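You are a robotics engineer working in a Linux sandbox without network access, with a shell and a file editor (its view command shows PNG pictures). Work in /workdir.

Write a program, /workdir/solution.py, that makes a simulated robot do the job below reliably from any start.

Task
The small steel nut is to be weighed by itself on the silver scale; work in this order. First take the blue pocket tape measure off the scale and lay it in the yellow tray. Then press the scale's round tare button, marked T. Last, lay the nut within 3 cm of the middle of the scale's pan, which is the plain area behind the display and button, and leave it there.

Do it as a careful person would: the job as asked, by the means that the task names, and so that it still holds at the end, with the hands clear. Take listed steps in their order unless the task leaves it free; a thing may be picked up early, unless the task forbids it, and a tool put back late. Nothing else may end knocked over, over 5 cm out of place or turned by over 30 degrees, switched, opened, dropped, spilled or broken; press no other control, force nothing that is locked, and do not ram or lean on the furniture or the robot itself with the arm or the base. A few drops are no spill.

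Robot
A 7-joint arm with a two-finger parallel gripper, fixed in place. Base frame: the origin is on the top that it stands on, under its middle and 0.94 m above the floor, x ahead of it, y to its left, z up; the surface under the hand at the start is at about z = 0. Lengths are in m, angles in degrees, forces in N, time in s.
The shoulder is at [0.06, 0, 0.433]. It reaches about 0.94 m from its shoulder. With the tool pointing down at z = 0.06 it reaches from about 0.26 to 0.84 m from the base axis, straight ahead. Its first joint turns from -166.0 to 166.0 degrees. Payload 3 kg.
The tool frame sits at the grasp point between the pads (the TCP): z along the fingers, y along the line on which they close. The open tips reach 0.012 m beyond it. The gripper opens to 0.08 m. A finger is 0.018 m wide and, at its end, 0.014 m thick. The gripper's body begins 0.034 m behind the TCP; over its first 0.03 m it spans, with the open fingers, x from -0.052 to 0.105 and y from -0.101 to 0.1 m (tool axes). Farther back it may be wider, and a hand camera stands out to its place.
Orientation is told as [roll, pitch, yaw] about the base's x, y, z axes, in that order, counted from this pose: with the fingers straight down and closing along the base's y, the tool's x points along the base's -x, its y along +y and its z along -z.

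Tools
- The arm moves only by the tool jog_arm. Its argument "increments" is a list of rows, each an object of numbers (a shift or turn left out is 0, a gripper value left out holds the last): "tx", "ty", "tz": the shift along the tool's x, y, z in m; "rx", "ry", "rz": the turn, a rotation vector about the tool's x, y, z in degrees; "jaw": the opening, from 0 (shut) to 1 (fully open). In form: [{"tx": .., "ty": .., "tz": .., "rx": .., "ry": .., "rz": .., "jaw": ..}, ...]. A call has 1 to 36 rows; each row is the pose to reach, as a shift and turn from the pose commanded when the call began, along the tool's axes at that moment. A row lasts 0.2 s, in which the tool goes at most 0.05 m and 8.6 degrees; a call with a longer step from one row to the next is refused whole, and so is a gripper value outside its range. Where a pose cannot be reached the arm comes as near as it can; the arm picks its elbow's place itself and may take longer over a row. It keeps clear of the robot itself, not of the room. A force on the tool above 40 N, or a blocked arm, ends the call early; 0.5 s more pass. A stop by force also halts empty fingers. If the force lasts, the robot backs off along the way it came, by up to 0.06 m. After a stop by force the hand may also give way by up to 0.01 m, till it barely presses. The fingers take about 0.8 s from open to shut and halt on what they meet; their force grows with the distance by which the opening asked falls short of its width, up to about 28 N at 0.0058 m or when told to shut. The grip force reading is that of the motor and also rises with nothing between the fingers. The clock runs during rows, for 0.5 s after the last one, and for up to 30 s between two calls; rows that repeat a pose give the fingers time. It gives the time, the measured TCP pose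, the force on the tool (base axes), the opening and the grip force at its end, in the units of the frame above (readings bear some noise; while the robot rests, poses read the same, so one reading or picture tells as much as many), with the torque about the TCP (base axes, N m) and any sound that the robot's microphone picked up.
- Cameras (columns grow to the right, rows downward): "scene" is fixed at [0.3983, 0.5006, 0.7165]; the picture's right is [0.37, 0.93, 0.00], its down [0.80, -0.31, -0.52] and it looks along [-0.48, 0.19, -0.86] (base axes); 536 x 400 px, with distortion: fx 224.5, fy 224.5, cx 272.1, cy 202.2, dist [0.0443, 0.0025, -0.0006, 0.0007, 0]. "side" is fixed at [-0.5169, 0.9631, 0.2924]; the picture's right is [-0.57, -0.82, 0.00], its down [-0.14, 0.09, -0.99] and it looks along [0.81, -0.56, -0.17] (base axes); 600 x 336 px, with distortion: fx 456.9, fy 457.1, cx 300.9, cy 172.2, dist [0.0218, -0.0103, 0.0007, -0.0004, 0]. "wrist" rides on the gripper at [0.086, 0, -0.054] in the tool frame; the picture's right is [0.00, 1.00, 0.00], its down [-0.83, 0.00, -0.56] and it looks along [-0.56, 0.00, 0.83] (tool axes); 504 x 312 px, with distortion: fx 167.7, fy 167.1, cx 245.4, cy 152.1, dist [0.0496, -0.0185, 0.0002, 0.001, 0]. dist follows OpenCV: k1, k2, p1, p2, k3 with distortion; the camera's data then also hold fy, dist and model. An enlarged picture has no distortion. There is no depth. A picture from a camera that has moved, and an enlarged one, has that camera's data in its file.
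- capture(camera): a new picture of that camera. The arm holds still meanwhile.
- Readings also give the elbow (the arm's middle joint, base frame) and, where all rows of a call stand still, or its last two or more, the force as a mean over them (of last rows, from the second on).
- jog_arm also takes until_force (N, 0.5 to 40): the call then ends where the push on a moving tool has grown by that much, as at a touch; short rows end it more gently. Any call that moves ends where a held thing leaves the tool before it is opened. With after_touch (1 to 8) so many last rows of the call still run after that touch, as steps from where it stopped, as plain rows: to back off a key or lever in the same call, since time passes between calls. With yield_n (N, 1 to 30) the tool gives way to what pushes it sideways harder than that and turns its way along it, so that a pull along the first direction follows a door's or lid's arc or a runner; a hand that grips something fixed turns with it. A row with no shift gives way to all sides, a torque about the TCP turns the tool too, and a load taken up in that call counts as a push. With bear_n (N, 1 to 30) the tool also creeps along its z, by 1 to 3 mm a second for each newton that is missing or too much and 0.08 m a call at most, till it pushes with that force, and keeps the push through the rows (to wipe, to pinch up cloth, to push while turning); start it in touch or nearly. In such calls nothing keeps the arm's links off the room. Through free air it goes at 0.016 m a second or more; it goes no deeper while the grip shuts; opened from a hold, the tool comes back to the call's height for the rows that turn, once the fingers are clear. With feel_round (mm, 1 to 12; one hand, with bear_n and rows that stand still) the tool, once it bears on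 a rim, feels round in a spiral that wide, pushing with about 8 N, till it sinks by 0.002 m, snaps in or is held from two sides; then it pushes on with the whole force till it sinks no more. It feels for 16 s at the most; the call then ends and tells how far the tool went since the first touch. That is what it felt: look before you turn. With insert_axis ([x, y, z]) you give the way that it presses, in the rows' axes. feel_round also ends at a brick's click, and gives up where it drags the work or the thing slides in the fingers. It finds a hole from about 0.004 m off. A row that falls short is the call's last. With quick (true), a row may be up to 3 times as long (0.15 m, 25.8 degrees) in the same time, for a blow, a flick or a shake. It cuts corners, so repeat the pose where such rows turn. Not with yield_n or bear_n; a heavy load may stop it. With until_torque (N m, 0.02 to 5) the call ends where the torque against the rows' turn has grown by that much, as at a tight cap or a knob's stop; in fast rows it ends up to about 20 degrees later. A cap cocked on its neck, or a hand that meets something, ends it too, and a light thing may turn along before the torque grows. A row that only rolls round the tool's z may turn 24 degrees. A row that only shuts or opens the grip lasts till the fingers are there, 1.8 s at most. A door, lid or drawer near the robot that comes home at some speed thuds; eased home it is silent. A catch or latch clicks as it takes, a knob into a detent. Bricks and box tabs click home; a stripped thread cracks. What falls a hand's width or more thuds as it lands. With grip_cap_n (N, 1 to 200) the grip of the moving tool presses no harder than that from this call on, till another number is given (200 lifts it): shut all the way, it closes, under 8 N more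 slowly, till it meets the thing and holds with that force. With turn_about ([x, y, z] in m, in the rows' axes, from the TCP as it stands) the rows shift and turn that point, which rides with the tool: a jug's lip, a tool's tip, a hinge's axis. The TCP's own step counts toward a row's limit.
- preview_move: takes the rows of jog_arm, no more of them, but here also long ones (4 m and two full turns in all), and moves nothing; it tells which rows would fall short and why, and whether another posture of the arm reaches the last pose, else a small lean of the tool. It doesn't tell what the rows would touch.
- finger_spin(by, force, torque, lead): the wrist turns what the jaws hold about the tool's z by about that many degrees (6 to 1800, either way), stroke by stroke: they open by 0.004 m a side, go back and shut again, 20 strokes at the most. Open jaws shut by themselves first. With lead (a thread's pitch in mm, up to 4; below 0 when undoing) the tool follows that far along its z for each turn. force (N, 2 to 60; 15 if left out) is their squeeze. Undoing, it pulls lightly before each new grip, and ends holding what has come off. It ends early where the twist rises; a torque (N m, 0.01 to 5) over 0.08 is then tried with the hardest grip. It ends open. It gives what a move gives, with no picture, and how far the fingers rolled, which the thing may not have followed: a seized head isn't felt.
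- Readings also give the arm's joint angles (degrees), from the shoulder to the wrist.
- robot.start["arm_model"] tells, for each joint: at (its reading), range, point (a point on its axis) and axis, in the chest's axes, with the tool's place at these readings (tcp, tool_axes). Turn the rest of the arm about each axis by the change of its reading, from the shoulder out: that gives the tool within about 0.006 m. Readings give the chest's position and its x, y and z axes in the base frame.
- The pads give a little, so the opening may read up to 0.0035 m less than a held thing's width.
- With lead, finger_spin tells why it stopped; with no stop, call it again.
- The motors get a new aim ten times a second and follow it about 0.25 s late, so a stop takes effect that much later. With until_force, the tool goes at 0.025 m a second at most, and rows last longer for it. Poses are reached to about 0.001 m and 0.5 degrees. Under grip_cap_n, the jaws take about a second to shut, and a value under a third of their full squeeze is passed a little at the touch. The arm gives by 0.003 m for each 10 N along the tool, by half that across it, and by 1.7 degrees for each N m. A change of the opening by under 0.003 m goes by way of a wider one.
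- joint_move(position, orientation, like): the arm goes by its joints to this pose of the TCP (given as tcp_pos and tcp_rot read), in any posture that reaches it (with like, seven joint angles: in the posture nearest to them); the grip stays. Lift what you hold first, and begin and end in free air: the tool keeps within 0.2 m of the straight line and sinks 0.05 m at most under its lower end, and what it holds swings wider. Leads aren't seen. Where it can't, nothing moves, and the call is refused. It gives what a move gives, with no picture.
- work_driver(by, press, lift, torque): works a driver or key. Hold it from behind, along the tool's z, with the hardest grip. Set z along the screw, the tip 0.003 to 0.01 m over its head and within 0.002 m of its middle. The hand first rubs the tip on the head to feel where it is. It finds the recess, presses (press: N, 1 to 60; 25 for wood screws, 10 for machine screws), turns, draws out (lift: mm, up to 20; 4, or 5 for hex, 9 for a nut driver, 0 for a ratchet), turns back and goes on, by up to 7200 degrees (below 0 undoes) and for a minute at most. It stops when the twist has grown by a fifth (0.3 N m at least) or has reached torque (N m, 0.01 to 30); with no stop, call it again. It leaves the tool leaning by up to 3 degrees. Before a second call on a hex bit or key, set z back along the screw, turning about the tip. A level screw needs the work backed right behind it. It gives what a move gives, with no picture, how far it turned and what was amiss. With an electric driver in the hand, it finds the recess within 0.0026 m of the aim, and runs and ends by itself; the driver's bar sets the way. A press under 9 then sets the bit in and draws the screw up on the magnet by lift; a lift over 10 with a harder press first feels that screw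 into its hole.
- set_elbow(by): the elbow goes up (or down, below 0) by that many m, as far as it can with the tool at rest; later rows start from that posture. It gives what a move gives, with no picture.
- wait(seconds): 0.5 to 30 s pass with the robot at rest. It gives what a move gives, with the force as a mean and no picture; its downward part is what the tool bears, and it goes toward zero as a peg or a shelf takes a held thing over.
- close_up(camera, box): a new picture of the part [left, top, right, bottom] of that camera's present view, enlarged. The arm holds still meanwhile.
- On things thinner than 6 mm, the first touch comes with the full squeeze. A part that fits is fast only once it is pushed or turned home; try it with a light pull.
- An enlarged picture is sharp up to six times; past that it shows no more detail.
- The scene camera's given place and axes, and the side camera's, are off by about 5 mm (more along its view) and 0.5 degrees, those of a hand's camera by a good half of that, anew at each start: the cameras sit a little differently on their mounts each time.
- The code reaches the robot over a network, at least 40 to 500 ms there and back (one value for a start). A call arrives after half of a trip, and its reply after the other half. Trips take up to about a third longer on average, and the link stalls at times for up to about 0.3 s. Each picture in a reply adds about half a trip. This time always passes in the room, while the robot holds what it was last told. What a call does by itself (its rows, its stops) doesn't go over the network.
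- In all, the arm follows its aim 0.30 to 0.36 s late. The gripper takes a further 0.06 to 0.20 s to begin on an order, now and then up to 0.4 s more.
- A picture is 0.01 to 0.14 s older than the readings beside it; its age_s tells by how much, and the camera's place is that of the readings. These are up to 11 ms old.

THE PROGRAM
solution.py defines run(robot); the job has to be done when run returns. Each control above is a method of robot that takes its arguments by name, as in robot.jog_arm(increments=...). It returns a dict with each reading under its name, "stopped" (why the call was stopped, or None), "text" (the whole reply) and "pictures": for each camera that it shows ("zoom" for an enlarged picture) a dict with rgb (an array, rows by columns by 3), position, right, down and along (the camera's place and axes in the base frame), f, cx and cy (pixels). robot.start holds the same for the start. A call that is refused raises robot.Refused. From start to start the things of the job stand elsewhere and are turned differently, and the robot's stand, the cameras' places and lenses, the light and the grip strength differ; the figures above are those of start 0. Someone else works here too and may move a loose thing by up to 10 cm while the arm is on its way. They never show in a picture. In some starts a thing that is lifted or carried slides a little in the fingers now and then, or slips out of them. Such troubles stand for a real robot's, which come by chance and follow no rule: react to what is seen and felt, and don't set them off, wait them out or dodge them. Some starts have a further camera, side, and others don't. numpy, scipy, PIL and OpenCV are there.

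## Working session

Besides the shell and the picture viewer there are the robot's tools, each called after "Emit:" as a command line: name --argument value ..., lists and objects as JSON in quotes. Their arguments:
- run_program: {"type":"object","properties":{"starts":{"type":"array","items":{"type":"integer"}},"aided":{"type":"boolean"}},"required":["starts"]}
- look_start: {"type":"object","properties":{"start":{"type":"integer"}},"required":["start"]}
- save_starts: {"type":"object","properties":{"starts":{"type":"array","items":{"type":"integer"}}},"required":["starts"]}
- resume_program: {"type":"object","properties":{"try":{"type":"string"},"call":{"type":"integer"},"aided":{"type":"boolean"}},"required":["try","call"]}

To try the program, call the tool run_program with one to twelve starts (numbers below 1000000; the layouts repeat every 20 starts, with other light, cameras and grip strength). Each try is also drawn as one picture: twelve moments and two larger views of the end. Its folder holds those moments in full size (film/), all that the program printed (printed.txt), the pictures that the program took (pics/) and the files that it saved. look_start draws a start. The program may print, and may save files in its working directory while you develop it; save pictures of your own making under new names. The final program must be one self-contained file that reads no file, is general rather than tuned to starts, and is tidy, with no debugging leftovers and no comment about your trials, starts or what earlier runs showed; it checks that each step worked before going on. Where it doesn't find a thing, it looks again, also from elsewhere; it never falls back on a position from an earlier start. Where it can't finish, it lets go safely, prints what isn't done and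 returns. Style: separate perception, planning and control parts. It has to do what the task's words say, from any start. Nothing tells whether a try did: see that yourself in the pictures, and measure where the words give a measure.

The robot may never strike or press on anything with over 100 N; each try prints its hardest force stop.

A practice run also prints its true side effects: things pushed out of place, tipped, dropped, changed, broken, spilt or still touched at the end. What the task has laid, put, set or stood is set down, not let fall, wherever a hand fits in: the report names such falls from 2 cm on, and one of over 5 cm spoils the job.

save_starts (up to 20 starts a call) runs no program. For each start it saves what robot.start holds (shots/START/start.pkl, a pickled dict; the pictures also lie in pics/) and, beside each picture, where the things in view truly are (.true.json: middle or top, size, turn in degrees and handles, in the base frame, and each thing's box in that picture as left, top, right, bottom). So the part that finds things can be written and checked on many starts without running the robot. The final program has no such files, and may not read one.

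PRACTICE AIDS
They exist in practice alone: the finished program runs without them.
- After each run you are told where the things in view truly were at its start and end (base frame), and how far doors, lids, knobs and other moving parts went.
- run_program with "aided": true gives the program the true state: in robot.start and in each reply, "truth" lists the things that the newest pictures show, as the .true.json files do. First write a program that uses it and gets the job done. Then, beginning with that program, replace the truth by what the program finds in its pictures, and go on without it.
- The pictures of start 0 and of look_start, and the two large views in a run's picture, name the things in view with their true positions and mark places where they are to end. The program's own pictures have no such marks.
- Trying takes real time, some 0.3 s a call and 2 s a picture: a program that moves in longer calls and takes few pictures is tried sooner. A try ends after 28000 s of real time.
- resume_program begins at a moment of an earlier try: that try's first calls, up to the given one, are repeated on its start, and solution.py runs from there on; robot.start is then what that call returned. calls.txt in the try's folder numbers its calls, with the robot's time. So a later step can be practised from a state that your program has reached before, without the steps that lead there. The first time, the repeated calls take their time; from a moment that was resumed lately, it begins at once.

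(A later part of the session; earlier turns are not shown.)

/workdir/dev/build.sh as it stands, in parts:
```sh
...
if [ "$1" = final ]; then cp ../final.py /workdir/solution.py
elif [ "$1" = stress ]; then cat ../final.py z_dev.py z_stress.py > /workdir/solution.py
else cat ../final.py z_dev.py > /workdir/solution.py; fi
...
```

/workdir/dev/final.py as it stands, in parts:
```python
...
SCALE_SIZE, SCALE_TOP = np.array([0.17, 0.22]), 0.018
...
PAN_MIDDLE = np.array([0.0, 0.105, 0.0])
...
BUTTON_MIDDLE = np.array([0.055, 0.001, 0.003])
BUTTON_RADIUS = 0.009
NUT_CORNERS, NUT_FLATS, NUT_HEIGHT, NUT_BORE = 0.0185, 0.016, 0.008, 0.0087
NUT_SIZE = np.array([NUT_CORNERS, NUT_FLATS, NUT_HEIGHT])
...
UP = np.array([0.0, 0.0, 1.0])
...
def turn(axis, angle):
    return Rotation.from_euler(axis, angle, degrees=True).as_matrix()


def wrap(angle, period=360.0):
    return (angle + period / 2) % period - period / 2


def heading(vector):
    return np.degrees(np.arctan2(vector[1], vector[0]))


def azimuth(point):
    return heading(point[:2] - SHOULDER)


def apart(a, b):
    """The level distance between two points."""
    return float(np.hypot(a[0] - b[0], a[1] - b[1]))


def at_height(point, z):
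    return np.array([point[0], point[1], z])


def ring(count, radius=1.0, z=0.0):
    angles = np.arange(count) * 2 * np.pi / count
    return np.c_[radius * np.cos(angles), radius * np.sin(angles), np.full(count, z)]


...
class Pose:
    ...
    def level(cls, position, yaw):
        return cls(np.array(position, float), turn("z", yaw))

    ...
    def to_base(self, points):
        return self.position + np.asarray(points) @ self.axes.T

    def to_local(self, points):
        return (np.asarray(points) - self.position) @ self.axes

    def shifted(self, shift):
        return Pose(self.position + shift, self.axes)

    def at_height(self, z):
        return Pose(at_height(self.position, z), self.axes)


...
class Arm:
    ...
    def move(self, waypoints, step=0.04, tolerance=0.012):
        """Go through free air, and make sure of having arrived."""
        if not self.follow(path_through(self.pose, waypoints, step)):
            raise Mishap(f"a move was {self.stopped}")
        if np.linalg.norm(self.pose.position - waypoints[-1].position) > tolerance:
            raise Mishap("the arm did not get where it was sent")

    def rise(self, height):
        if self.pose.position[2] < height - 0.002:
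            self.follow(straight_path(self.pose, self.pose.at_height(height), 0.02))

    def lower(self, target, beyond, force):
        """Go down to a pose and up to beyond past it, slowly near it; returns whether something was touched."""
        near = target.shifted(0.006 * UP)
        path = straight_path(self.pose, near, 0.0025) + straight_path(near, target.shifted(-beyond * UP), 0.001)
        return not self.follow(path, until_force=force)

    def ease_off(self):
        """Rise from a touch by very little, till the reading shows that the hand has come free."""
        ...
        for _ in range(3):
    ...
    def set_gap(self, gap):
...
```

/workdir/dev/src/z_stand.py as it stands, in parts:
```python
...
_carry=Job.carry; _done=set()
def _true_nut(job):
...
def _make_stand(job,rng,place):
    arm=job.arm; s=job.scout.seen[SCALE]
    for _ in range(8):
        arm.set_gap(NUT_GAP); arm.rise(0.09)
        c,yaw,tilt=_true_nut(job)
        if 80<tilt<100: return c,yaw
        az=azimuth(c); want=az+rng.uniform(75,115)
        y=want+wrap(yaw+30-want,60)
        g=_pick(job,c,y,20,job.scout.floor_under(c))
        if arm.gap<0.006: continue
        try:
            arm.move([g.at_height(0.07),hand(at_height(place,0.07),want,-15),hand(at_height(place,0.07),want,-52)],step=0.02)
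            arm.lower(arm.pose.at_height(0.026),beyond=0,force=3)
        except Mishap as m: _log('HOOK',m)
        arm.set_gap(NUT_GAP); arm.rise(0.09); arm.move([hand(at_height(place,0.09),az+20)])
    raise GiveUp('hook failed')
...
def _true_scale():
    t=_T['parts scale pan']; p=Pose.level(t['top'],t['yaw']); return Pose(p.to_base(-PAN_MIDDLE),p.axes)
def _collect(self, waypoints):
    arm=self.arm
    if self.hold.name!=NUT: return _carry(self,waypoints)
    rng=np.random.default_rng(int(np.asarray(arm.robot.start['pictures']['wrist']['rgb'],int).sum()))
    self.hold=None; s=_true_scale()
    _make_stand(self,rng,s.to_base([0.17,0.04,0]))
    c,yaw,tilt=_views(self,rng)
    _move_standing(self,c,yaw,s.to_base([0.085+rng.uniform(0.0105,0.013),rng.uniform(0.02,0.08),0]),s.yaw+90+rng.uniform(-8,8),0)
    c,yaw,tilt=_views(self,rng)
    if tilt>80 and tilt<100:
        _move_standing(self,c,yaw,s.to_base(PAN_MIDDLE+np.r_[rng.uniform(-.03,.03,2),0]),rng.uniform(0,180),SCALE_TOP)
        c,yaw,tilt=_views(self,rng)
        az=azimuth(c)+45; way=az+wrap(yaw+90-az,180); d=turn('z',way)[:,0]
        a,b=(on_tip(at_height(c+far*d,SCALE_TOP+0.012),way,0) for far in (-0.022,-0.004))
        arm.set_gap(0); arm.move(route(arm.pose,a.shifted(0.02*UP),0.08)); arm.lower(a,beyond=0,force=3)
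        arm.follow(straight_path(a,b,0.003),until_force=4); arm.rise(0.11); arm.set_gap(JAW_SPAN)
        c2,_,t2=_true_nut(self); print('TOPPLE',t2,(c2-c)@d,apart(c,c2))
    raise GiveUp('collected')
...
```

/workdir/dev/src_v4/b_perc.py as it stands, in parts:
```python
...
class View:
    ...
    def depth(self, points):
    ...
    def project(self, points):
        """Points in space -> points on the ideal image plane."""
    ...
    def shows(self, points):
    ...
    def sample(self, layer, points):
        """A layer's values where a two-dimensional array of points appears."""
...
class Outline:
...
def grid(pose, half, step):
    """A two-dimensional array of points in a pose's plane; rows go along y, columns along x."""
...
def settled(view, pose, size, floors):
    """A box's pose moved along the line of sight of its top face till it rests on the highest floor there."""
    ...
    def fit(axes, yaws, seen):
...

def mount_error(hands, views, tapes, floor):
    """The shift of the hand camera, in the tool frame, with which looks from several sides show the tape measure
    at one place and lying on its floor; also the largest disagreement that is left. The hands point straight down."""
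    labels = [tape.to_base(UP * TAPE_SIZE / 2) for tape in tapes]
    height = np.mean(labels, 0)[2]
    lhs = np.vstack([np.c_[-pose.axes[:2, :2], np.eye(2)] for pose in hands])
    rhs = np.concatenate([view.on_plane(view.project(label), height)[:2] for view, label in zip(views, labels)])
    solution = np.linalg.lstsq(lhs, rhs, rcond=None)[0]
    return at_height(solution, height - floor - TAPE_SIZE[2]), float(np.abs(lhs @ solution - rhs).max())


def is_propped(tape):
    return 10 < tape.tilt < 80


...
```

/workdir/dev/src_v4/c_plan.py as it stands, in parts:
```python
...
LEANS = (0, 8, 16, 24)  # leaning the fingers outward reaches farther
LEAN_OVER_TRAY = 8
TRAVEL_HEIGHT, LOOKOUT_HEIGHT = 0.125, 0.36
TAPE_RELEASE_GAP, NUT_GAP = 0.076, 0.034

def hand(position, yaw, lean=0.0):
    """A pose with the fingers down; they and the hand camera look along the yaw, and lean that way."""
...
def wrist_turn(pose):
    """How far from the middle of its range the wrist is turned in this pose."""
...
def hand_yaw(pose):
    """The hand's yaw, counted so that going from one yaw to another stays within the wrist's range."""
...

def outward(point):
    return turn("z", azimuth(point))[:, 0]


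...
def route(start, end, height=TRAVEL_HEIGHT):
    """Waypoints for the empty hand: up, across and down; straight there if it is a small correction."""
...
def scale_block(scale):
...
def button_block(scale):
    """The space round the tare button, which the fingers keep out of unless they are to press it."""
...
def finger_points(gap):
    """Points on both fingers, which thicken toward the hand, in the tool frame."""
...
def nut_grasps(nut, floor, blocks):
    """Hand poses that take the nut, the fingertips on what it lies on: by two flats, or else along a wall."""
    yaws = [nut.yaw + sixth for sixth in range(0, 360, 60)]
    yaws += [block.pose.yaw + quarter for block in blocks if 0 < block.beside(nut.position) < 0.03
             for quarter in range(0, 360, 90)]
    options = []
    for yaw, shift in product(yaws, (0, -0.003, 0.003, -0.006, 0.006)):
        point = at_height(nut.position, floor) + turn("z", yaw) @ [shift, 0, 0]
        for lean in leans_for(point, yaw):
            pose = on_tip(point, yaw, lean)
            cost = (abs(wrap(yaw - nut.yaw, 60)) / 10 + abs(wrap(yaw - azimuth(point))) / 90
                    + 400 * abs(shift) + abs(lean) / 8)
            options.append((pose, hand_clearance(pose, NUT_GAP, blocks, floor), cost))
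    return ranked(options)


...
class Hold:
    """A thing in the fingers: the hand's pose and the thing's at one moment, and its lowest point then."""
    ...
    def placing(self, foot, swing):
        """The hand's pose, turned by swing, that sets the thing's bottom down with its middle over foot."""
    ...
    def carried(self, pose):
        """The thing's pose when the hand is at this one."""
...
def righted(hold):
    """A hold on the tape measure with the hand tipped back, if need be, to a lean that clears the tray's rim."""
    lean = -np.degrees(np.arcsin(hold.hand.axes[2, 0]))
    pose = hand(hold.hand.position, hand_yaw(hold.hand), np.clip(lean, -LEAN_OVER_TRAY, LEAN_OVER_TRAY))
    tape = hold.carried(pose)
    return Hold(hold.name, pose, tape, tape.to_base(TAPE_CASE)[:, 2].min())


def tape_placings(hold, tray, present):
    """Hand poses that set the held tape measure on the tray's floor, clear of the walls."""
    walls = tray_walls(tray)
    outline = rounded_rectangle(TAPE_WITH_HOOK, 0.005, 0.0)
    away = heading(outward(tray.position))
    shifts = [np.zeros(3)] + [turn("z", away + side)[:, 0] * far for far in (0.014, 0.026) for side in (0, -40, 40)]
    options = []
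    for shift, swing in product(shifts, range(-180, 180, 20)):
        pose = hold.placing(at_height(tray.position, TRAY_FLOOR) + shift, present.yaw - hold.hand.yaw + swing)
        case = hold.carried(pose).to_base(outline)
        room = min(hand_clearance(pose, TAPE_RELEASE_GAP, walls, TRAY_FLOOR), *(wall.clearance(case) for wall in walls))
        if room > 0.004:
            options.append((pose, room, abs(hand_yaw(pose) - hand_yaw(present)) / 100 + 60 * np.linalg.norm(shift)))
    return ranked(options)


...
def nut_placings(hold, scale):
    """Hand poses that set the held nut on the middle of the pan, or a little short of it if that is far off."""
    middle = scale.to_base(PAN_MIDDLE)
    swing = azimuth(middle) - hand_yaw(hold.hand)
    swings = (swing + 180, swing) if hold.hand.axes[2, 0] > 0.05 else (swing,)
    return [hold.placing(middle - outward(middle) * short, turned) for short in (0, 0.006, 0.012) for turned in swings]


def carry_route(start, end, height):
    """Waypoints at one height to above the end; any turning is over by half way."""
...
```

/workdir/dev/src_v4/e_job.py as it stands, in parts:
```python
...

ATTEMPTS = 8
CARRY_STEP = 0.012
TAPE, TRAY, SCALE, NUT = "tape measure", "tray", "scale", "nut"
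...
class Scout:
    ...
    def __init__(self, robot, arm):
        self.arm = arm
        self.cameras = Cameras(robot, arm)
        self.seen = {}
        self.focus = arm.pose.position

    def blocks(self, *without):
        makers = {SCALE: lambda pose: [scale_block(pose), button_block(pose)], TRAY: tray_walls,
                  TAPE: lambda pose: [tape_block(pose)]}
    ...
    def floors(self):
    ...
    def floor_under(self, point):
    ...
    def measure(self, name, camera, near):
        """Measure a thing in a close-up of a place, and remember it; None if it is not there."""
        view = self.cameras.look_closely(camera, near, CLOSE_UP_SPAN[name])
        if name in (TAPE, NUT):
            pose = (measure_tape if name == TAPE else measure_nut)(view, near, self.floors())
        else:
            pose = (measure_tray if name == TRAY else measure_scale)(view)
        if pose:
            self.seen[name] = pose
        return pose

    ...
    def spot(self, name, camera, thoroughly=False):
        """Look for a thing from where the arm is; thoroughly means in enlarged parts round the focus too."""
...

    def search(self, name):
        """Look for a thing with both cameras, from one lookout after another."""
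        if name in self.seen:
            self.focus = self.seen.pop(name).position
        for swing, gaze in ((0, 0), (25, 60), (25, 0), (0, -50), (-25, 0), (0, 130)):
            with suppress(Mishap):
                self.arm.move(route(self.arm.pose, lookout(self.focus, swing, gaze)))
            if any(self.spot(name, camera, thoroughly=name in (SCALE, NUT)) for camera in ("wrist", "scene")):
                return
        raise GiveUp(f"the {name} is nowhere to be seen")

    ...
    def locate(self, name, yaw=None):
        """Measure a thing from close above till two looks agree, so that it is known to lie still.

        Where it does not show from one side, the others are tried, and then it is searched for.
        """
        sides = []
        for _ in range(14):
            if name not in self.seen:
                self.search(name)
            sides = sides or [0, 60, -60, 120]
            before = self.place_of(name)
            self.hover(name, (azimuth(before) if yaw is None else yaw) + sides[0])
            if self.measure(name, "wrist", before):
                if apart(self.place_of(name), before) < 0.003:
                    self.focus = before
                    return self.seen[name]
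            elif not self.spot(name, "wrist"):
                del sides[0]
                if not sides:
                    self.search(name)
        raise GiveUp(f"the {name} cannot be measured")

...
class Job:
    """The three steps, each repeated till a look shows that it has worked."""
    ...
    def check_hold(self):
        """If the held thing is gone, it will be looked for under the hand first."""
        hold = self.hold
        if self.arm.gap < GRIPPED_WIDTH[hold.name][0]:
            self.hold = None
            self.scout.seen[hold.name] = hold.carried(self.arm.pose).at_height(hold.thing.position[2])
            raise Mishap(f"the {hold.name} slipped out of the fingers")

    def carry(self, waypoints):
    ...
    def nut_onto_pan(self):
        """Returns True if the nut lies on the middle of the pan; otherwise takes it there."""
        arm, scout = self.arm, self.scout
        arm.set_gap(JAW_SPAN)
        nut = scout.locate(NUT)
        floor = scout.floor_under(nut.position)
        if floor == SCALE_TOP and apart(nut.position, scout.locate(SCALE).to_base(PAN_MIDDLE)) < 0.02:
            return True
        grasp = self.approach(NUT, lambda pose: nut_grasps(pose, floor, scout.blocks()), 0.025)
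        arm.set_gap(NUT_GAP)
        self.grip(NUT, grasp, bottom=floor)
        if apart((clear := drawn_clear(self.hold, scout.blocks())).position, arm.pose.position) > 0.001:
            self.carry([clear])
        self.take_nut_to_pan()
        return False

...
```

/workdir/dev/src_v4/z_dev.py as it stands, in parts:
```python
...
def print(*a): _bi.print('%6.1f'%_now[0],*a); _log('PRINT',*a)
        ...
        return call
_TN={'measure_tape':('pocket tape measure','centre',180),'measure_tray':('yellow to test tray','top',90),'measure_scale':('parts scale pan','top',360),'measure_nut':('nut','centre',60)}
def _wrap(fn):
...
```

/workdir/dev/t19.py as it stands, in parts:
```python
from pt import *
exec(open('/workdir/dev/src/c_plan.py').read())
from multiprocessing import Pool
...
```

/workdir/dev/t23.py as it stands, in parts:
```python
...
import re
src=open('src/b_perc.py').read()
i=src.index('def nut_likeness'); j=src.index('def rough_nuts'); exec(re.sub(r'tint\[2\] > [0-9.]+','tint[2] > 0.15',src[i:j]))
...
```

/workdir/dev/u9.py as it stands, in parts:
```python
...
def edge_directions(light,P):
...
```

View /workdir/dev/v/u10.png

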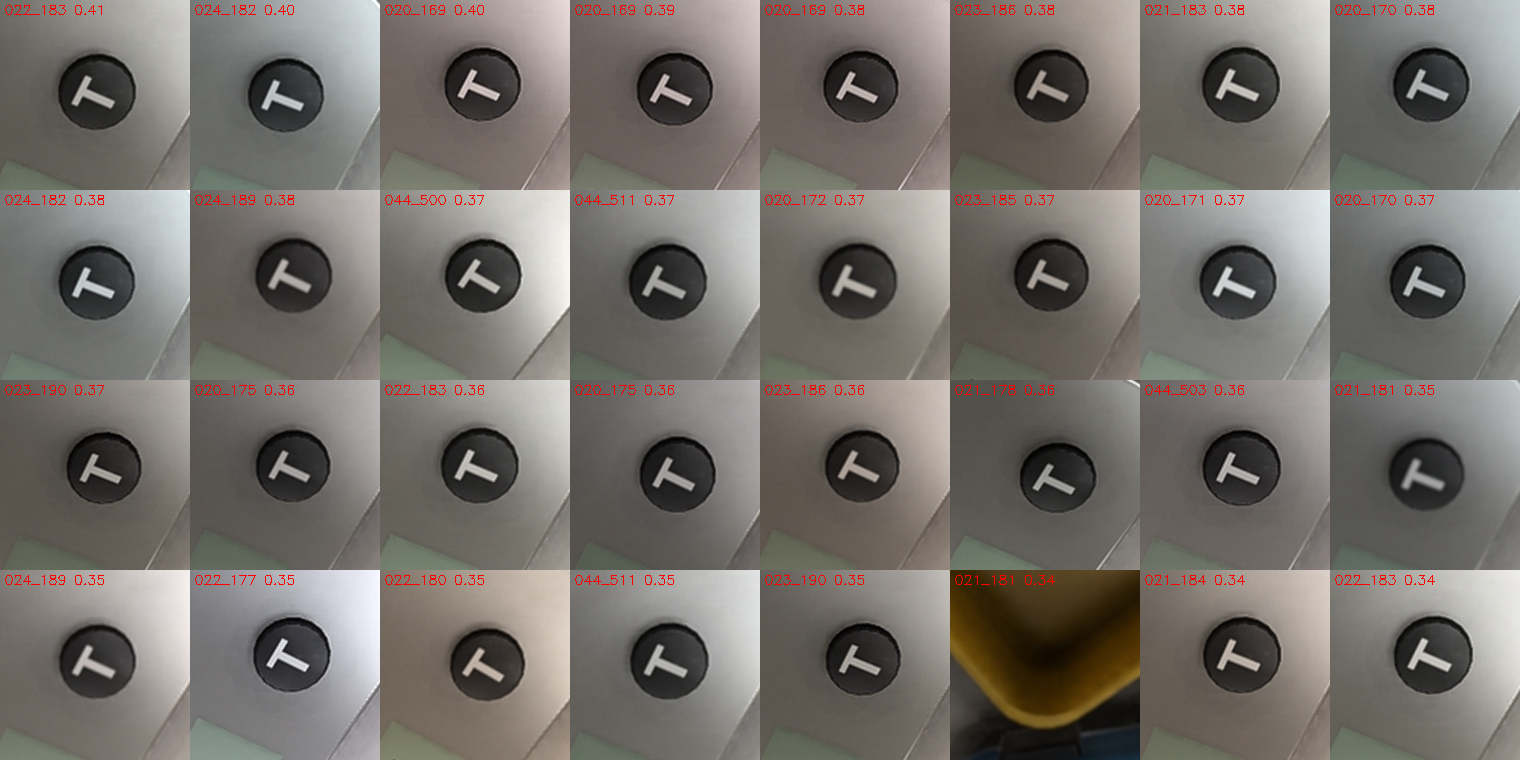

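```bash
cd /workdir/dev && python - <<'E'
def sub(path, old, new):
    s=open(path).read(); assert s.count(old)==1,(path,old,s.count(old)); open(path,'w').write(s.replace(old,new))
b,c,e='src/b_perc.py','src/c_plan.py','src/e_job.py'
sub(b,'''def mount_error(hands''','''def edge_directions(light):
    """At edges the cosine and sine of twice their direction, whichever side is brighter; near zero elsewhere."""
    down, right = np.gradient(cv2.GaussianBlur(light, (0, 0), 1.0))
    slope = right + 1j * down
    doubled = slope ** 2 / (np.abs(slope) ** 2 + 0.01 ** 2)
    return np.dstack([doubled.real, doubled.imag]).astype(np.float32)


def polygon_match(edges, corners, half):
    """How well edges run along a polygon, for each shift of it; its corners are within half of the origin."""
    model = np.zeros((2 * half + 1, 2 * half + 1, 2), np.float32)
    for a, b in zip(corners, np.roll(corners, 1, 0)):
        doubled = 2 * np.radians(heading(b - a) + 90)
        cv2.line(model, *(tuple(map(round, end + half)) for end in (a, b)), (np.cos(doubled), np.sin(doubled)))
    return cv2.matchTemplate(edges, model, cv2.TM_CCORR) / (model ** 2).sum()


def nut_facets(sight):
    """The corners of the face, the bore and the flats that show along a line of sight, in the nut's frame."""
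    near = -np.copysign(NUT_HEIGHT / 2, sight[2])
    front, back = ring(6, NUT_CORNERS / 2, near), ring(6, NUT_CORNERS / 2, -near)
    flats = [np.array([front[k - 1], front[k], back[k], back[k - 1]]) for k in range(6)]
    return [front, ring(12, NUT_BORE / 2, near), *(flat for flat in flats if flat.mean(0) @ sight < 0)]


def measure_standing_nut(view, near, floors, scale):
    """The pose of a nut that stands on edge near a point, y up, if all its facets show; else None.

    The tare button looks much like one, and is left out.
    """
    step, half = 0.0004, 28
    sight = (near - view.origin) / np.linalg.norm(near - view.origin)
    screen = Pose(near, Rotation.align_vectors([sight], [UP])[0].as_matrix())
    points, button = grid(screen, (0.04, 0.04), step), scale.to_base(BUTTON_MIDDLE)
    edges = edge_directions(view.sample(view.light, points))
    edges[np.linalg.norm(view.project(points) - view.project(button), axis=-1) * view.depth(button) < BUTTON_RADIUS] = 0
    fits = []
    for yaw in range(0, 180, 6):
        nut = Pose(near, turn("z", yaw) @ turn("x", 90))
        weakest = np.min([polygon_match(edges, screen.to_local(nut.to_base(facet))[:, :2] / step, half)
                          for facet in nut_facets(sight @ nut.axes)], 0)
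        _, match, _, (col, row) = cv2.minMaxLoc(weakest)
        fits.append((match, Pose(points[row + half, col + half], nut.axes)))
    match, nut = max(fits, key=lambda fit: fit[0])
    return settled(view, nut, NUT_SIZE, floors) if match > 0.36 else None


def mount_error(hands''')
sub(b,'''def is_propped(tape):''','''def stands(nut):
    return nut.tilt > 45


def is_propped(tape):''')
sub(c,'''LEAN_OVER_TRAY = 8
''','''LEAN_OVER_TRAY = 8
TIPPING = 34  # a standing nut that is tipped this far comes to lie flat
''')
sub(c,'''def outward(point):''','''def hand_lean(pose):
    return -np.degrees(np.arcsin(pose.axes[2, 0]))


def outward(point):''')
sub(c,'''    """Hand poses that take the nut, the fingertips on what it lies on: by two flats, or else along a wall."""
    yaws = [nut.yaw + sixth for sixth in range(0, 360, 60)]
''','''    """Hand poses that take the nut, the fingertips on what it lies on: by two flats, or else along a wall.

    One that stands is taken by two corners if there is room, or else by its faces.
    """
    facing, period, spacing = (nut.yaw + 90, 180, 90) if stands(nut) else (nut.yaw, 60, 60)
    yaws = [facing + part for part in range(0, 360, spacing)]
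''')
sub(c,'''abs(wrap(yaw - nut.yaw, 60)) / 10''','''abs(wrap(yaw - facing, period)) / 10''')
sub(c,'''    lean = -np.degrees(np.arcsin(hold.hand.axes[2, 0]))
    pose = hand(hold.hand.position, hand_yaw(hold.hand), np.clip(lean, -LEAN_OVER_TRAY, LEAN_OVER_TRAY))
''','''    lean = np.clip(hand_lean(hold.hand), -LEAN_OVER_TRAY, LEAN_OVER_TRAY)
    pose = hand(hold.hand.position, hand_yaw(hold.hand), lean)
''')
sub(c,'''def tape_placings(''','''def tipped(hold):
    """A hold on a standing nut with the hand leaned, the way that its body has room for, to lay the nut down."""
    lean = hand_lean(hold.hand)
    pose = hand(hold.hand.position, hand_yaw(hold.hand), lean + (TIPPING if lean < -12 else -TIPPING))
    return Hold(hold.name, pose, hold.carried(pose), pose.to_base(finger_points(NUT_CORNERS))[:, 2].min())


def tape_placings(''')
sub(c,'''    swings = (swing + 180, swing) if hold.hand.axes[2, 0] > 0.05 else (swing,)
    return [hold.placing(middle - outward(middle) * short, turned) for short in (0, 0.006, 0.012) for turned in swings]
''','''    holds = (tipped(hold), hold) if stands(hold.thing) else (hold,)
    return [held.placing(middle - outward(middle) * short, swing + more)
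            for held, short in product(holds, (0, 0.006, 0.012))
            for more in ((180, 0) if hand_lean(held.hand) < -3 else (0,))]
''')
sub(e,'ATTEMPTS = 8','ATTEMPTS = 12')
sub(e,'''        self.focus = arm.pose.position

''','''        self.focus = arm.pose.position
        self.nut_may_stand = False  # it lies flat until it has fallen

''')
sub(e,'''(view, near, self.floors())
        else:
''','''(view, near, self.floors())
            if not pose and name == NUT and self.nut_may_stand and apart(near, self.arm.pose.position) < 0.15:
                pose = measure_standing_nut(view, near, self.floors(), self.seen[SCALE])
        else:
''')
sub(e,'''    def search(self, name):''','''    def spot_standing_nut(self, around):
        """Go over the ground round a place in close-ups, in which alone a nut on edge shows."""
        places = sorted(around + np.vstack([ring(6, 0.045), ring(12, 0.085)]), key=lambda at: apart(at, self.focus))
        return self.nut_may_stand and any(
            self.measure(NUT, "wrist", at_height(at, self.floor_under(at) + NUT_FLATS / 2)) for at in places)

    def search(self, name):''')
sub(e,'''            elif not self.spot(name, "wrist"):
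                del''','''            elif not (self.spot(name, "wrist") or name == NUT and self.spot_standing_nut(before)):
                del''')
sub(e,'''.at_height(hold.thing.position[2])
''','''.at_height(hold.thing.position[2])
            self.scout.nut_may_stand |= hold.name == NUT
''')
sub(e,'''        if floor == SCALE_TOP and apart(nut.position, scout.locate(SCALE).to_base(PAN_MIDDLE)) < 0.02:
''','''        lies_on_scale = floor == SCALE_TOP and not stands(nut)
        if lies_on_scale and apart(nut.position, scout.locate(SCALE).to_base(PAN_MIDDLE)) < 0.02:
''')
sub('src/z_dev.py',"'measure_nut':('nut','centre',60)}","'measure_nut':('nut','centre',60),'measure_standing_nut':('nut','centre',180)}")
s=open('src/z_stand.py').read()
s=s.replace("hand(at_height(place,0.07),want,-52)]","hand(at_height(place,0.07),want,-rng.uniform(44,49))]").replace("arm.lower(arm.pose.at_height(0.026),beyond=0,force=3)","arm.lower(arm.pose.at_height(0.017),beyond=0.004,force=2)").replace("c,y,20,","c,y,21,")
s=s[:s.index('def _collect')]+'''def _hook(self, waypoints):
    arm=self.arm
    if self.hold.name!=NUT or _done: return _carry(self,waypoints)
    _done.add(1)
    rng=np.random.default_rng(int(np.asarray(arm.robot.start['pictures']['wrist']['rgb'],int).sum()))
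    hold=self.hold; self.hold=None; s=_true_scale()
    c,yaw=_make_stand(self,rng,s.to_base([0.17,0.04,0]))
    kind=KINDS[int(rng.integers(len(KINDS)))]
    to={'bench':([0.085+rng.uniform(0.03,0.07),rng.uniform(0.01,0.06),0],rng.uniform(0,180),0),
        'along':([0.085+rng.uniform(0.007,0.012),rng.uniform(0.0,0.07),0],s.yaw+90+rng.uniform(-10,10),0),
        'across':([0.085+rng.uniform(0.012,0.018),rng.uniform(0.03,0.07),0],s.yaw+rng.uniform(-40,40),0),
        'pan':([rng.uniform(0,0.07),rng.uniform(0.04,0.11),0],rng.uniform(0,180),SCALE_TOP)}[kind]
    goal=Pose.level(s.to_base(to[0]),to[1]); goal=Pose(at_height(goal.position,to[2]+0.008),goal.axes@turn('x',90))
    now=Pose(c,turn('z',yaw)@turn('x',90))
    for g in nut_grasps(goal,to[2],[scale_block(s),button_block(s)]):
        if abs(hand_lean(g))>1: continue
        h=Hold(NUT,g,goal,to[2]); p=[h.placing(at_height(c,0),yaw-goal.yaw+k) for k in (0,180)]
        p=min(p,key=lambda q:abs(wrist_turn(q)))
        arm.set_gap(NUT_GAP); arm.move(route(arm.pose,p.shifted(0.02*UP),0.08))
        if arm.lower(p,beyond=0.003,force=3): arm.ease_off()
        arm.set_gap(0); arm.move(carry_route(arm.pose,g,0.05),step=0.015); arm.lower(g,beyond=0.006,force=3); arm.set_gap(NUT_GAP); arm.rise(0.09)
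        break
    c,yaw,tilt=_true_nut(self); print('HOOK',kind,c,'tilt',tilt)
    ahead=s.to_base(PAN_MIDDLE)-c; ahead=ahead/np.linalg.norm(ahead)*rng.uniform(0.01,0.06)+np.r_[rng.uniform(-.015,.015,2),0]
    there=hand(at_height(c+ahead,0.09),azimuth(c)); arm.move([there]); arm.set_gap(0)
    self.hold=hold; self.check_hold()
KINDS=['bench','along','across','pan']
Job.carry=_hook
'''
open('src/z_stand.py','w').write(s)
s=open('build.sh').read().replace('elif [ "$1" = stress ]','elif [ "$1" = stand ]; then cat ../final.py z_dev.py z_stand.py > /workdir/solution.py\nelif [ "$1" = stress ]')
open('build.sh','w').write(s)
E
./build.sh stand; awk 'length>120' final.py
```

```text
1444 ../final.py
```

Emit:
run_program --starts '[520,521,523,528,531,534]' --aided true

```text
start 520: the program ran to its end; ended at 353 s after 216 calls; force stops 0; side effects: none; picture: runs/045_start520/film.png
truly, at the start (base frame, m): pocket tape measure middle [0.335, 0.679, 0.034], turned -135.0 degrees; yellow to test tray top [0.045, 0.46, 0.002], turned -53.0 degrees; parts scale tare button middle [0.225, 0.715, 0.019], slid to -0.0 (shut 0.0, open 0.002); nut middle [0.163, 0.658, 0.004], turned -135.0 degrees; parts scale pan top [0.338, 0.68, 0.018], turned -135.0 degrees; paper towel roll middle [0.375, 0.239, 0.105], turned -135.0 degrees; work glove middle [0.343, 0.465, 0.011]; laptop lead middle [0.558, 0.357, 0.005]; long cardboard box middle [0.541, 0.173, 0.068], turned -143.0 degrees; parts scale middle [0.325, 0.693, 0.009], turned -135.0 degrees; yellow tray middle [0.045, 0.46, 0.018], turned -53.0 degrees; laptop power supply middle [0.255, 0.057, 0.014], turned -135.0 degrees; laptop lid middle [0.604, 0.758, 0.159], turned to 96.0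 degrees (shut 0.0, open 125.0)
truly, at the end (base frame, m): 
truly, parts that move: parts scale tare button slides from 0 (shut) to 2 (open) mm: -0 at the start, -0 to 2 on the way, -0 at the end; laptop lid turns from 0 (shut) to 125 (open) degrees: 96 at the start, 96 to 96 on the way, 96 at the end; right monitor screen turns from -4 (shut) to 14 (open) degrees: 2.9 at the start, 2.9 to 2.9 on the way, 2.9 at the end
 171.8 HOOK across [0.225 0.648 0.008] tilt 90
 175.6 Trying again to lay the nut on the middle of the pan: the nut slipped out of the fingers.
 348.0 Done: the tape measure is in the tray, the scale is tared, and the nut lies on its pan.
 353.1 calls 216 pics 97 previews 10 real 819 cpu 52

start 521: the program ran to its end; ended at 279 s after 169 calls; force stops 0; side effects: none; picture: runs/045_start521/film.png
truly, at the start (base frame, m): pocket tape measure middle [0.441, 0.643, 0.034], turned -135.0 degrees; yellow to test tray top [0.189, 0.259, 0.002], turned -171.0 degrees; parts scale tare button middle [0.331, 0.68, 0.019], slid to -0.0 (shut 0.0, open 0.002); nut middle [0.269, 0.622, 0.004], turned -135.0 degrees; parts scale pan top [0.444, 0.645, 0.018], turned -135.0 degrees; yellow tray middle [0.189, 0.259, 0.018], turned -171.0 degrees
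truly, at the end (base frame, m): pocket tape measure middle [0.184, 0.26, 0.02], turned -175.0 degrees; yellow to test tray top [0.189, 0.259, 0.002], turned -171.0 degrees; parts scale tare button middle [0.331, 0.68, 0.019], slid to -0.0 (shut 0.0, open 0.002); nut middle [0.441, 0.637, 0.022], turned -29.0 degrees; parts scale pan top [0.444, 0.645, 0.018], turned -135.0 degrees; yellow tray middle [0.189, 0.259, 0.018], turned -171.0 degrees; paper towel roll middle [0.481, 0.204, 0.105], turned -135.0 degrees; laptop power supply middle [0.361, 0.021, 0.014], turned -135.0 degrees; work glove middle [0.449, 0.43, 0.011]
truly, parts that move: parts scale tare button slides from 0 (shut) to 2 (open) mm: -0 at the start, -0 to 2 on the way, -0 at the end; pull-out desk tray slides from 0 (shut) to 250 (open) mm: 0 at the start, 0 to 0 on the way, 0 at the end; laptop lid turns from 0 (shut) to 125 (open) degrees: 96 at the start, 96 to 96 on the way, 96 at the end
 180.3 HOOK bench [0.314 0.589 0.008] tilt 90
 184.7 Trying again to lay the nut on the middle of the pan: the nut slipped out of the fingers.
 272.5 Done: the tape measure is in the tray, the scale is tared, and the nut lies on its pan.
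 279.1 calls 169 pics 67 previews 12 real 560 cpu 28

start 523: the program ran to its end; ended at 356 s after 186 calls; force stops 0; side effects: none; picture: runs/045_start523/film.png
truly, at the start (base frame, m): pocket tape measure middle [0.405, 0.608, 0.034], turned -135.0 degrees; yellow to test tray top [0.159, 0.292, 0.002], turned 79.0 degrees; parts scale tare button middle [0.296, 0.644, 0.019], slid to -0.0 (shut 0.0, open 0.002); nut middle [0.233, 0.587, 0.004], turned -135.0 degrees; parts scale pan top [0.408, 0.61, 0.018], turned -135.0 degrees; work glove middle [0.414, 0.395, 0.011]; paper towel roll middle [0.445, 0.169, 0.105], turned -135.0 degrees; yellow tray middle [0.159, 0.292, 0.018], turned 79.0 degrees; parts scale middle [0.396, 0.622, 0.009], turned -135.0 degrees; laptop lead middle [0.628, 0.286, 0.005]; long cardboard box middle [0.612, 0.103, 0.068], turned -143.0 degrees; laptop power supply middle [0.325, -0.014, 0.014], turned -135.0 degrees
truly, at the end (base frame, m): pocket tape measure middle [0.154, 0.29, 0.02], turned -168.0 degrees; yellow to test tray top [0.159, 0.292, 0.002], turned 79.0 degrees; parts scale tare button middle [0.296, 0.644, 0.019], slid to -0.0 (shut 0.0, open 0.002); nut middle [0.407, 0.603, 0.022], turned 30.0 degrees; parts scale pan top [0.408, 0.61, 0.018], turned -135.0 degrees; parts scale middle [0.396, 0.623, 0.009], turned -135.0 degrees; work glove middle [0.414, 0.395, 0.011]; laptop lid middle [0.674, 0.687, 0.159], turned to 96.0 degrees (shut 0.0, open 125.0); laptop lead middle [0.628, 0.286, 0.005]; yellow tray middle [0.159, 0.292, 0.018], turned 79.0 degrees; laptop middle [0.771, 0.806, 0.01], turned 141.0 degrees; paper towel roll middle [0.445, 0.169, 0.105],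 turned -135.0 degrees
truly, parts that move: parts scale tare button slides from 0 (shut) to 2 (open) mm: -0 at the start, -0 to 2 on the way, -0 at the end; laptop lid turns from 0 (shut) to 125 (open) degrees: 96 at the start, 96 to 96 on the way, 96 at the end
  59.6 Trying again to lay the tape measure in the tray: the tape measure slipped out of the fingers.
 251.8 HOOK along [0.296 0.592 0.008] tilt 90
 256.3 Trying again to lay the nut on the middle of the pan: the nut slipped out of the fingers.
 351.3 Stopped: row 1 steps farther than a row can; nothing moved. Not done: lay the nut on the middle of the pan; check that the tape measure is still in the tray.
 355.9 calls 186 pics 71 previews 15 real 734 cpu 31

start 528: the program ran to its end; ended at 716 s after 605 calls; force stops 0; side effects: none; picture: runs/045_start528/film.png
truly, at the start (base frame, m): pocket tape measure middle [0.37, 0.714, 0.034], turned -135.0 degrees; yellow to test tray top [0.163, 0.348, 0.002], turned -114.0 degrees; parts scale tare button middle [0.261, 0.75, 0.019], slid to -0.0 (shut 0.0, open 0.002); nut middle [0.198, 0.693, 0.004], turned -135.0 degrees; parts scale pan top [0.373, 0.716, 0.018], turned -135.0 degrees; paper towel roll middle [0.41, 0.275, 0.105], turned -135.0 degrees; yellow tray middle [0.163, 0.348, 0.018], turned -114.0 degrees; work glove middle [0.378, 0.501, 0.011]; parts scale middle [0.36, 0.728, 0.009], turned -135.0 degrees; laptop power supply middle [0.29, 0.092, 0.014], turned -135.0 degrees
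truly, at the end (base frame, m): pocket tape measure middle [0.157, 0.346, 0.02], turned -136.0 degrees; yellow to test tray top [0.163, 0.348, 0.002], turned -114.0 degrees; parts scale tare button middle [0.261, 0.75, 0.019], slid to -0.0 (shut 0.0, open 0.002); nut middle [0.371, 0.712, 0.026], turned 149.0 degrees; parts scale pan top [0.373, 0.716, 0.018], turned -135.0 degrees; paper towel roll middle [0.41, 0.275, 0.105], turned -135.0 degrees; work glove middle [0.378, 0.501, 0.011]; yellow tray middle [0.163, 0.348, 0.018], turned -114.0 degrees; long cardboard box middle [0.576, 0.209, 0.068], turned -143.0 degrees; laptop lead middle [0.593, 0.392, 0.005]
truly, parts that move: parts scale tare button slides from 0 (shut) to 2 (open) mm: -0 at the start, -0 to 2 on the way, -0 at the end; laptop lid turns from 0 (shut) to 125 (open) degrees: 96 at the start, 96 to 96 on the way, 96 at the end; right monitor screen turns from -4 (shut) to 14 (open) degrees: 2.9 at the start, 2.9 to 2.9 on the way, 2.9 at the end
 235.3 HOOK pan [0.322 0.739 0.026] tilt 90
 240.0 Trying again to lay the nut on the middle of the pan: the nut slipped out of the fingers.
 700.7 Stopped: the nut is nowhere to be seen. Not done: lay the nut on the middle of the pan; check that the tape measure is still in the tray.
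 716.3 calls 605 pics 340 previews 99 real 1521 cpu 198

start 531: the program ran to its end; ended at 291 s after 160 calls; force stops 0; side effects: none; picture: runs/045_start531/film.png
truly, at the start (base frame, m): pocket tape measure middle [0.717, 0.193, 0.034], turned 180.0 degrees; yellow to test tray top [0.214, 0.297, 0.002], turned -26.0 degrees; parts scale tare button middle [0.665, 0.296, 0.019], slid to -0.0 (shut 0.0, open 0.002); nut middle [0.58, 0.3, 0.004], turned 180.0 degrees; parts scale pan top [0.72, 0.192, 0.018], turned 180.0 degrees; parts scale middle [0.72, 0.21, 0.009], turned 180.0 degrees; work glove middle [0.572, 0.036, 0.011]; yellow tray middle [0.214, 0.297, 0.018], turned -26.0 degrees
truly, at the end (base frame, m): pocket tape measure middle [0.208, 0.296, 0.02], turned 180.0 degrees; yellow to test tray top [0.214, 0.297, 0.002], turned -26.0 degrees; parts scale tare button middle [0.665, 0.296, 0.019], slid to -0.0 (shut 0.0, open 0.002); nut middle [0.706, 0.187, 0.022], turned 137.0 degrees; parts scale pan top [0.72, 0.192, 0.018], turned 180.0 degrees; yellow tray middle [0.214, 0.297, 0.018], turned -26.0 degrees
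truly, parts that move: parts scale tare button slides from 0 (shut) to 2 (open) mm: -0 at the start, -0 to 2 on the way, -0 at the end; laptop lid turns from 0 (shut) to 125 (open) degrees: 96 at the start, 96 to 96 on the way, 96 at the end
 215.3 HOOK along [0.63  0.247 0.008] tilt 90
 219.1 Trying again to lay the nut on the middle of the pan: the nut slipped out of the fingers.
 284.1 Done: the tape measure is in the tray, the scale is tared, and the nut lies on its pan.
 291.1 calls 160 pics 45 previews 9 real 570 cpu 11

start 534: the program ran to its end; ended at 347 s after 251 calls; force stops 0; side effects: none; picture: runs/045_start534/film.png
truly, at the start (base frame, m): pocket tape measure middle [0.667, 0.193, 0.034], turned 180.0 degrees; yellow to test tray top [0.179, 0.277, 0.002], turned -73.0 degrees; parts scale tare button middle [0.615, 0.296, 0.019], slid to -0.0 (shut 0.0, open 0.002); nut middle [0.53, 0.3, 0.004], turned 180.0 degrees; parts scale pan top [0.67, 0.192, 0.018], turned 180.0 degrees; yellow tray middle [0.179, 0.277, 0.018], turned -73.0 degrees
truly, at the end (base frame, m): pocket tape measure middle [0.174, 0.278, 0.02], turned -178.0 degrees; yellow to test tray top [0.179, 0.277, 0.002], turned -73.0 degrees; parts scale tare button middle [0.616, 0.296, 0.019], slid to -0.0 (shut 0.0, open 0.002); nut middle [0.663, 0.191, 0.022], turned -24.0 degrees; parts scale pan top [0.671, 0.192, 0.018], turned 180.0 degrees; yellow tray middle [0.179, 0.277, 0.018], turned -73.0 degrees
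truly, parts that move: parts scale tare button slides from 0 (shut) to 2 (open) mm: -0 at the start, -0 to 2 on the way, -0 at the end; pull-out desk tray slides from 0 (shut) to 250 (open) mm: 0 at the start, 0 to 0 on the way, 0 at the end; laptop lid turns from 0 (shut) to 125 (open) degrees: 96 at the start, 96 to 96 on the way, 96 at the end
  43.3 Trying again to lay the tape measure in the tray: the tape measure slipped out of the fingers.
  67.7 Trying again to lay the tape measure in the tray: the tape measure slipped out of the fingers.
 219.9 HOOK pan [0.61  0.228 0.026] tilt 90
 224.8 Trying again to lay the nut on the middle of the pan: the nut slipped out of the fingers.
 341.1 Done: the tape measure is in the tray, the scale is tared, and the nut lies on its pan.
 346.8 calls 251 pics 113 previews 14 real 788 cpu 53
```

```bash
cd /workdir && f(){ sed -n '/PRINT HOOK/,$p' runs/045_start$1/log.txt | grep -v "close_up\|measure_nut None\|measure_tray\|capture\|jaw" | sed "s/measure_//; s/ F \[[^]]*\]//; s/{}//; s/stopped in row.*/STOP/; s/jog_arm/j/; s/^ *//; s/  */ /g" | cut -c1-135 | uniq -f1 -c | sed 's/^ *1 //' ; }; echo ==523; f 523 | tail -32; echo ==528; f 528 | head -48; echo ==520; f 520 | tail -22
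```

```text
==523
256.3 PRINT Trying again to lay the nut on the middle of the pan: the nut slipped out of the fingers.
258.2 132 j 4 [0.3449, 0.6127, 0.1252] [-0.2, -0.2, 67.9] gap 0.0002 
263.1 135 j 3 [0.346, 0.6136, 0.1077] [0.1, 0.2, 65.3] gap 0.0799 
263.1 standing_nut None
263.1 scale [0.4118 0.6098 0.018 ] yaw -133.2 tilt 0.0 err [-2.5 2.8 -0. ] 1.8 truetilt None
     18 263.1 standing_nut None
296.1 156 j 12 [0.345, 0.6142, 0.1078] [-0.1, 0.0, 124.9] gap 0.0799 
296.1 standing_nut None
296.1 scale [0.4145 0.6121 0.018 ] yaw -132.7 tilt 0.0 err [-6.1 3.1 -0. ] 2.3 truetilt None
      2 296.1 standing_nut None
296.1 standing_nut [0.2994 0.5914 0.008 ] yaw 132.0 tilt 90.0 err [-2.8 -2. 0. ] -3.0 truetilt 90
305.8 162 j 6 [0.2991, 0.5898, 0.0903] [-0.2, -0.1, 127.9] gap 0.0799 
305.8 standing_nut [0.2994 0.5919 0.008 ] yaw 126.0 tilt 90.0 err [-2.5 -2.3 0. ] -9.0 truetilt 90
305.8 164 preview_move every row is in reach
311.9 165 j 15 [0.2995, 0.5926, 0.0898] [0.1, 0.1, 45.1] gap 0.0799 
311.9 standing_nut [0.2981 0.5917 0.008 ] yaw 132.0 tilt 90.0 err [-1.7 -1.3 0. ] -3.0 truetilt 90
316.0 167 j 7 [0.294, 0.5865, 0.0373] [0.1, 0.1, 45.1] gap 0.0799 
316.0 standing_nut [0.2982 0.5922 0.008 ] yaw 138.0 tilt 90.0 err [-1.4 -1.6 0. ] 3.0 truetilt 90
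323.5 170 j 19 {'until_force': 3} [0.2938, 0.5874, 0.0123] [0.1, 0.1, 45.1] gap 0.0342 STOP
325.2 171 j 3 [0.2939, 0.5874, 0.0135] [0.1, 0.1, 45.1] gap 0.0341 
328.8 173 j 4 [0.2856, 0.5793, 0.0147] [0.1, 0.1, 45.1] gap 0.0175 
328.8 174 preview_move every row is in reach
334.8 175 j 22 [0.3277, 0.5894, 0.0424] [0.2, 23.5, 177.7] gap 0.0175 
339.1 176 j 16 [0.4114, 0.6094, 0.0419] [-0.1, 34.0, -119.8] gap 0.0175 
339.1 scale [0.4147 0.6139 0.018 ] yaw -133.1 tilt 0.0 err [-7.5 2. 0. ] 1.9 truetilt None
343.3 178 j 18 {'until_force': 3} [0.4108, 0.6096, 0.0341] [-0.1, 34.0, -119.8] gap 0.0175 STOP
347.2 180 j 7 [0.4114, 0.609, 0.1246] [0.0, 34.0, -119.8] gap 0.0336 
351.3 182 j 22 [0.4106, 0.6086, 0.1249] [-0.1, 29.8, -144.3] gap 0.0794 SHORT 
351.3 183 j REFUSED row 1 steps farther than a row can; nothing moved
351.3 PRINT Stopped: row 1 steps farther than a row can; nothing moved. Not done: lay the nut on the middle of the pan; check that the 
355.9 186 j 6 [0.4105, 0.6081, 0.1453] [-0.1, 29.8, -144.2] gap 0.0794 SHORT 
355.9 PRINT calls 186 pics 71 previews 15 real 734 cpu 31
==528
235.3 PRINT HOOK pan [0.322 0.739 0.026] tilt 90
238.6 181 j 10 [0.3446, 0.7178, 0.0899] [0.0, -0.2, 70.6] gap 0.0341 
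240.0 PRINT Trying again to lay the nut on the middle of the pan: the nut slipped out of the fingers.
241.6 183 j 4 [0.3447, 0.7178, 0.125] [0.0, -0.1, 70.6] gap 0.0 
245.9 186 j 3 [0.3431, 0.7163, 0.1084] [0.0, 0.0, 68.2] gap 0.0801 
245.9 standing_nut None
245.9 scale [0.3733 0.7143 0.018 ] yaw -134.3 tilt 0.0 err [ 0.9 1.4 -0. ] 0.7 truetilt None
      3 245.9 standing_nut None
245.9 standing_nut [0.3222 0.7403 0.026 ] yaw 102.0 tilt 90.0 err [ 1.3 -0.4 -0. ] 4.0 truetilt 90
253.6 193 j 3 [0.3181, 0.7261, 0.1087] [0.0, 0.0, 70.6] gap 0.0801 
253.6 standing_nut [0.3208 0.7383 0.026 ] yaw 96.0 tilt 90.0 err [-0.5 1.3 -0. ] -2.0 truetilt 90
253.6 195 preview_move would fall short: row 5, 6 (row 5: the arm is stretched; short by 0.008 m and 0.0 degrees; no clear posture reac
253.6 196 preview_move would fall short: row 6, 7 (row 6: the arm is stretched; short by 0.006 m and 0.0 degrees; no clear posture reac
253.6 197 preview_move every row is in reach
258.8 198 j 13 [0.3157, 0.7254, 0.1074] [0.0, 0.1, 5.8] gap 0.0801 
258.8 standing_nut [0.3202 0.7394 0.026 ] yaw 102.0 tilt 90.0 err [ 0.6 1.7 -0. ] 4.0 truetilt 90
262.4 200 j 8 [0.3231, 0.7397, 0.0551] [-0.1, -8.2, 6.2] gap 0.0801 
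262.4 standing_nut [0.3222 0.7397 0.026 ] yaw 102.0 tilt 90.0 err [ 0.7 -0.3 -0. ] 4.0 truetilt 90
269.0 203 j 19 {'until_force': 3} [0.3234, 0.74, 0.0313] [0.1, -7.8, 6.2] gap 0.0345 STOP
270.4 204 j 3 [0.3235, 0.7403, 0.0326] [0.2, -7.8, 6.2] gap 0.0345 
271.7 206 preview_move would fall short: row 3, 4, 5 (row 3: the arm is stretched; short by 0.003 m and 15.0 degrees; another posture o
271.7 207 preview_move would fall short: row 2, 3, 4, 5, 6 (row 2: the arm is stretched; short by 0.008 m and 21.0 degrees; no clear po
271.7 208 preview_move would fall short: row 3, 4, 5 (row 3: the arm is stretched; short by 0.002 m and 16.0 degrees; another posture o
271.7 209 preview_move would fall short: row 2, 3, 4, 5, 6 (row 2: the arm is stretched; short by 0.008 m and 20.0 degrees; no clear po
271.7 210 preview_move would fall short: row 3, 4, 5 (row 3: the arm is stretched; short by 0.002 m and 13.0 degrees; another posture o
271.7 211 preview_move would fall short: row 2, 3, 4, 5, 6 (row 2: the arm is stretched; short by 0.008 m and 20.0 degrees; no clear po
271.7 212 preview_move every row is in reach
276.9 213 j 14 [0.3701, 0.7147, 0.044] [0.1, -7.8, 66.2] gap 0.0176 
276.9 scale None
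280.4 215 j 19 {'until_force': 3} [0.371, 0.7142, 0.0322] [0.1, -7.8, 66.7] gap 0.0176 STOP
283.9 217 j 7 [0.3705, 0.7141, 0.1253] [0.1, -7.8, 66.7] gap 0.0337 
287.0 219 j 3 [0.3673, 0.7057, 0.1077] [0.0, 0.1, 66.6] gap 0.0801 
287.0 standing_nut None
287.0 scale [0.3747 0.7147 0.018 ] yaw -133.9 tilt 0.0 err [-0.3 2.1 -0. ] 1.1 truetilt None
     18 287.0 standing_nut None
311.8 240 j 12 [0.3674, 0.707, 0.1077] [-0.1, 0.0, 126.2] gap 0.0801 
311.8 standing_nut [0.369 0.714 0.026] yaw 162.0 tilt 90.0 err [ 2.2 -0.2 -0. ] 3.0 truetilt 90
311.8 242 preview_move every row is in reach
316.2 243 j 11 [0.3657, 0.7055, 0.1084] [0.1, 0.0, 72.0] gap 0.0801 
316.2 standing_nut [0.3688 0.7129 0.026 ] yaw 162.0 tilt 90.0 err [ 2. 0.8 -0. ] 3.0 truetilt 90
319.6 245 j 7 [0.3684, 0.7132, 0.0547] [0.1, 0.0, 72.1] gap 0.0801 
319.6 standing_nut [0.3691 0.7142 0.026 ] yaw 156.0 tilt 90.0 err [ 2.2 -0.5 -0. ] -3.0 truetilt 90
326.2 248 j 19 {'until_force': 3} [0.3693, 0.713, 0.0303] [0.1, 0.0, 72.1] gap 0.0337 STOP
327.6 249 j 3 [0.3691, 0.7129, 0.0314] [0.1, 0.0, 72.1] gap 0.0335 
329.0 251 preview_move would fall short: row 2, 3 (row 2: the arm is stretched; short by 0.001 m and 29.0 degrees; another posture of t
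329.0 252 preview_move would fall short: row 2, 3, 4 (row 2: the arm is stretched; short by 0.003 m and 33.0 degrees; no clear posture 
329.0 253 preview_move would fall short: row 2, 3 (row 2: the arm is stretched; short by 0.0 m and 29.0 degrees; another posture of the
329.0 254 preview_move would fall short: row 2, 3, 4 (row 2: the arm is stretched; short by 0.004 m and 33.0 degrees; no clear posture 
==520
304.1 190 j 14 [0.3378, 0.6798, 0.0561] [0.0, 0.0, -17.7] gap 0.08 
309.8 192 j 20 {'until_force': 3} [0.3383, 0.6816, 0.0305] [0.4, 0.0, -18.2] gap 0.0349 STOP
311.2 193 j 3 [0.3376, 0.6827, 0.0313] [0.4, 0.0, -18.2] gap 0.0347 
312.7 195 preview_move every row is in reach
318.1 196 j 22 [0.3389, 0.6799, 0.0415] [0.5, 18.9, 130.4] gap 0.0176 
322.6 197 j 18 [0.3414, 0.6789, 0.0428] [-0.1, 33.9, -112.4] gap 0.0176 
322.6 scale [0.3411 0.6859 0.018 ] yaw -133.3 tilt 0.0 err [-6.3 -2. 0. ] 1.7 truetilt None
326.0 199 j 18 {'until_force': 3} [0.3425, 0.6793, 0.0331] [0.0, 33.9, -112.3] gap 0.0176 STOP
329.5 201 j 7 [0.3418, 0.679, 0.1241] [0.1, 34.1, -112.0] gap 0.0339 
336.2 203 j 22 [0.3402, 0.6819, 0.126] [0.1, 6.0, 99.2] gap 0.0796 
338.4 204 j 7 [0.3402, 0.6815, 0.1087] [-0.3, -0.1, 67.7] gap 0.0796 
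338.4 nut [0.3413 0.6766 0.022 ] yaw 40.3 tilt 0.0 err [-0.3 1.6 -0. ] 2.3 truetilt 180
340.3 206 j 3 [0.341, 0.6772, 0.1079] [0.2, 0.0, 67.2] gap 0.0796 
340.3 nut [0.3413 0.677 0.022 ] yaw 40.9 tilt 0.0 err [-0.4 1.9 -0. ] 2.9 truetilt 180
343.1 208 j 7 [0.2434, 0.7291, 0.1224] [-0.1, -0.1, 76.0] gap 0.0796 
343.1 scale [0.3377 0.6803 0.018 ] yaw -134.4 tilt 0.0 err [ 0. -0.4 -0. ] 0.6 truetilt None
348.0 211 j 13 [0.0398, 0.4595, 0.1247] [0.0, 0.3, 92.4] gap 0.0796 
348.0 tape [0.0416 0.4595 0.019 ] yaw 46.7 tilt 0.0 err [-5. 0. -1.] 1.7 truetilt 0
348.0 scale None
348.0 PRINT Done: the tape measure is in the tray, the scale is tared, and the nut lies on its pan.
353.1 216 j 6 [0.04, 0.4591, 0.1993] [0.0, 0.1, 92.4] gap 0.0796 
353.1 PRINT calls 216 pics 97 previews 10 real 819 cpu 52
```

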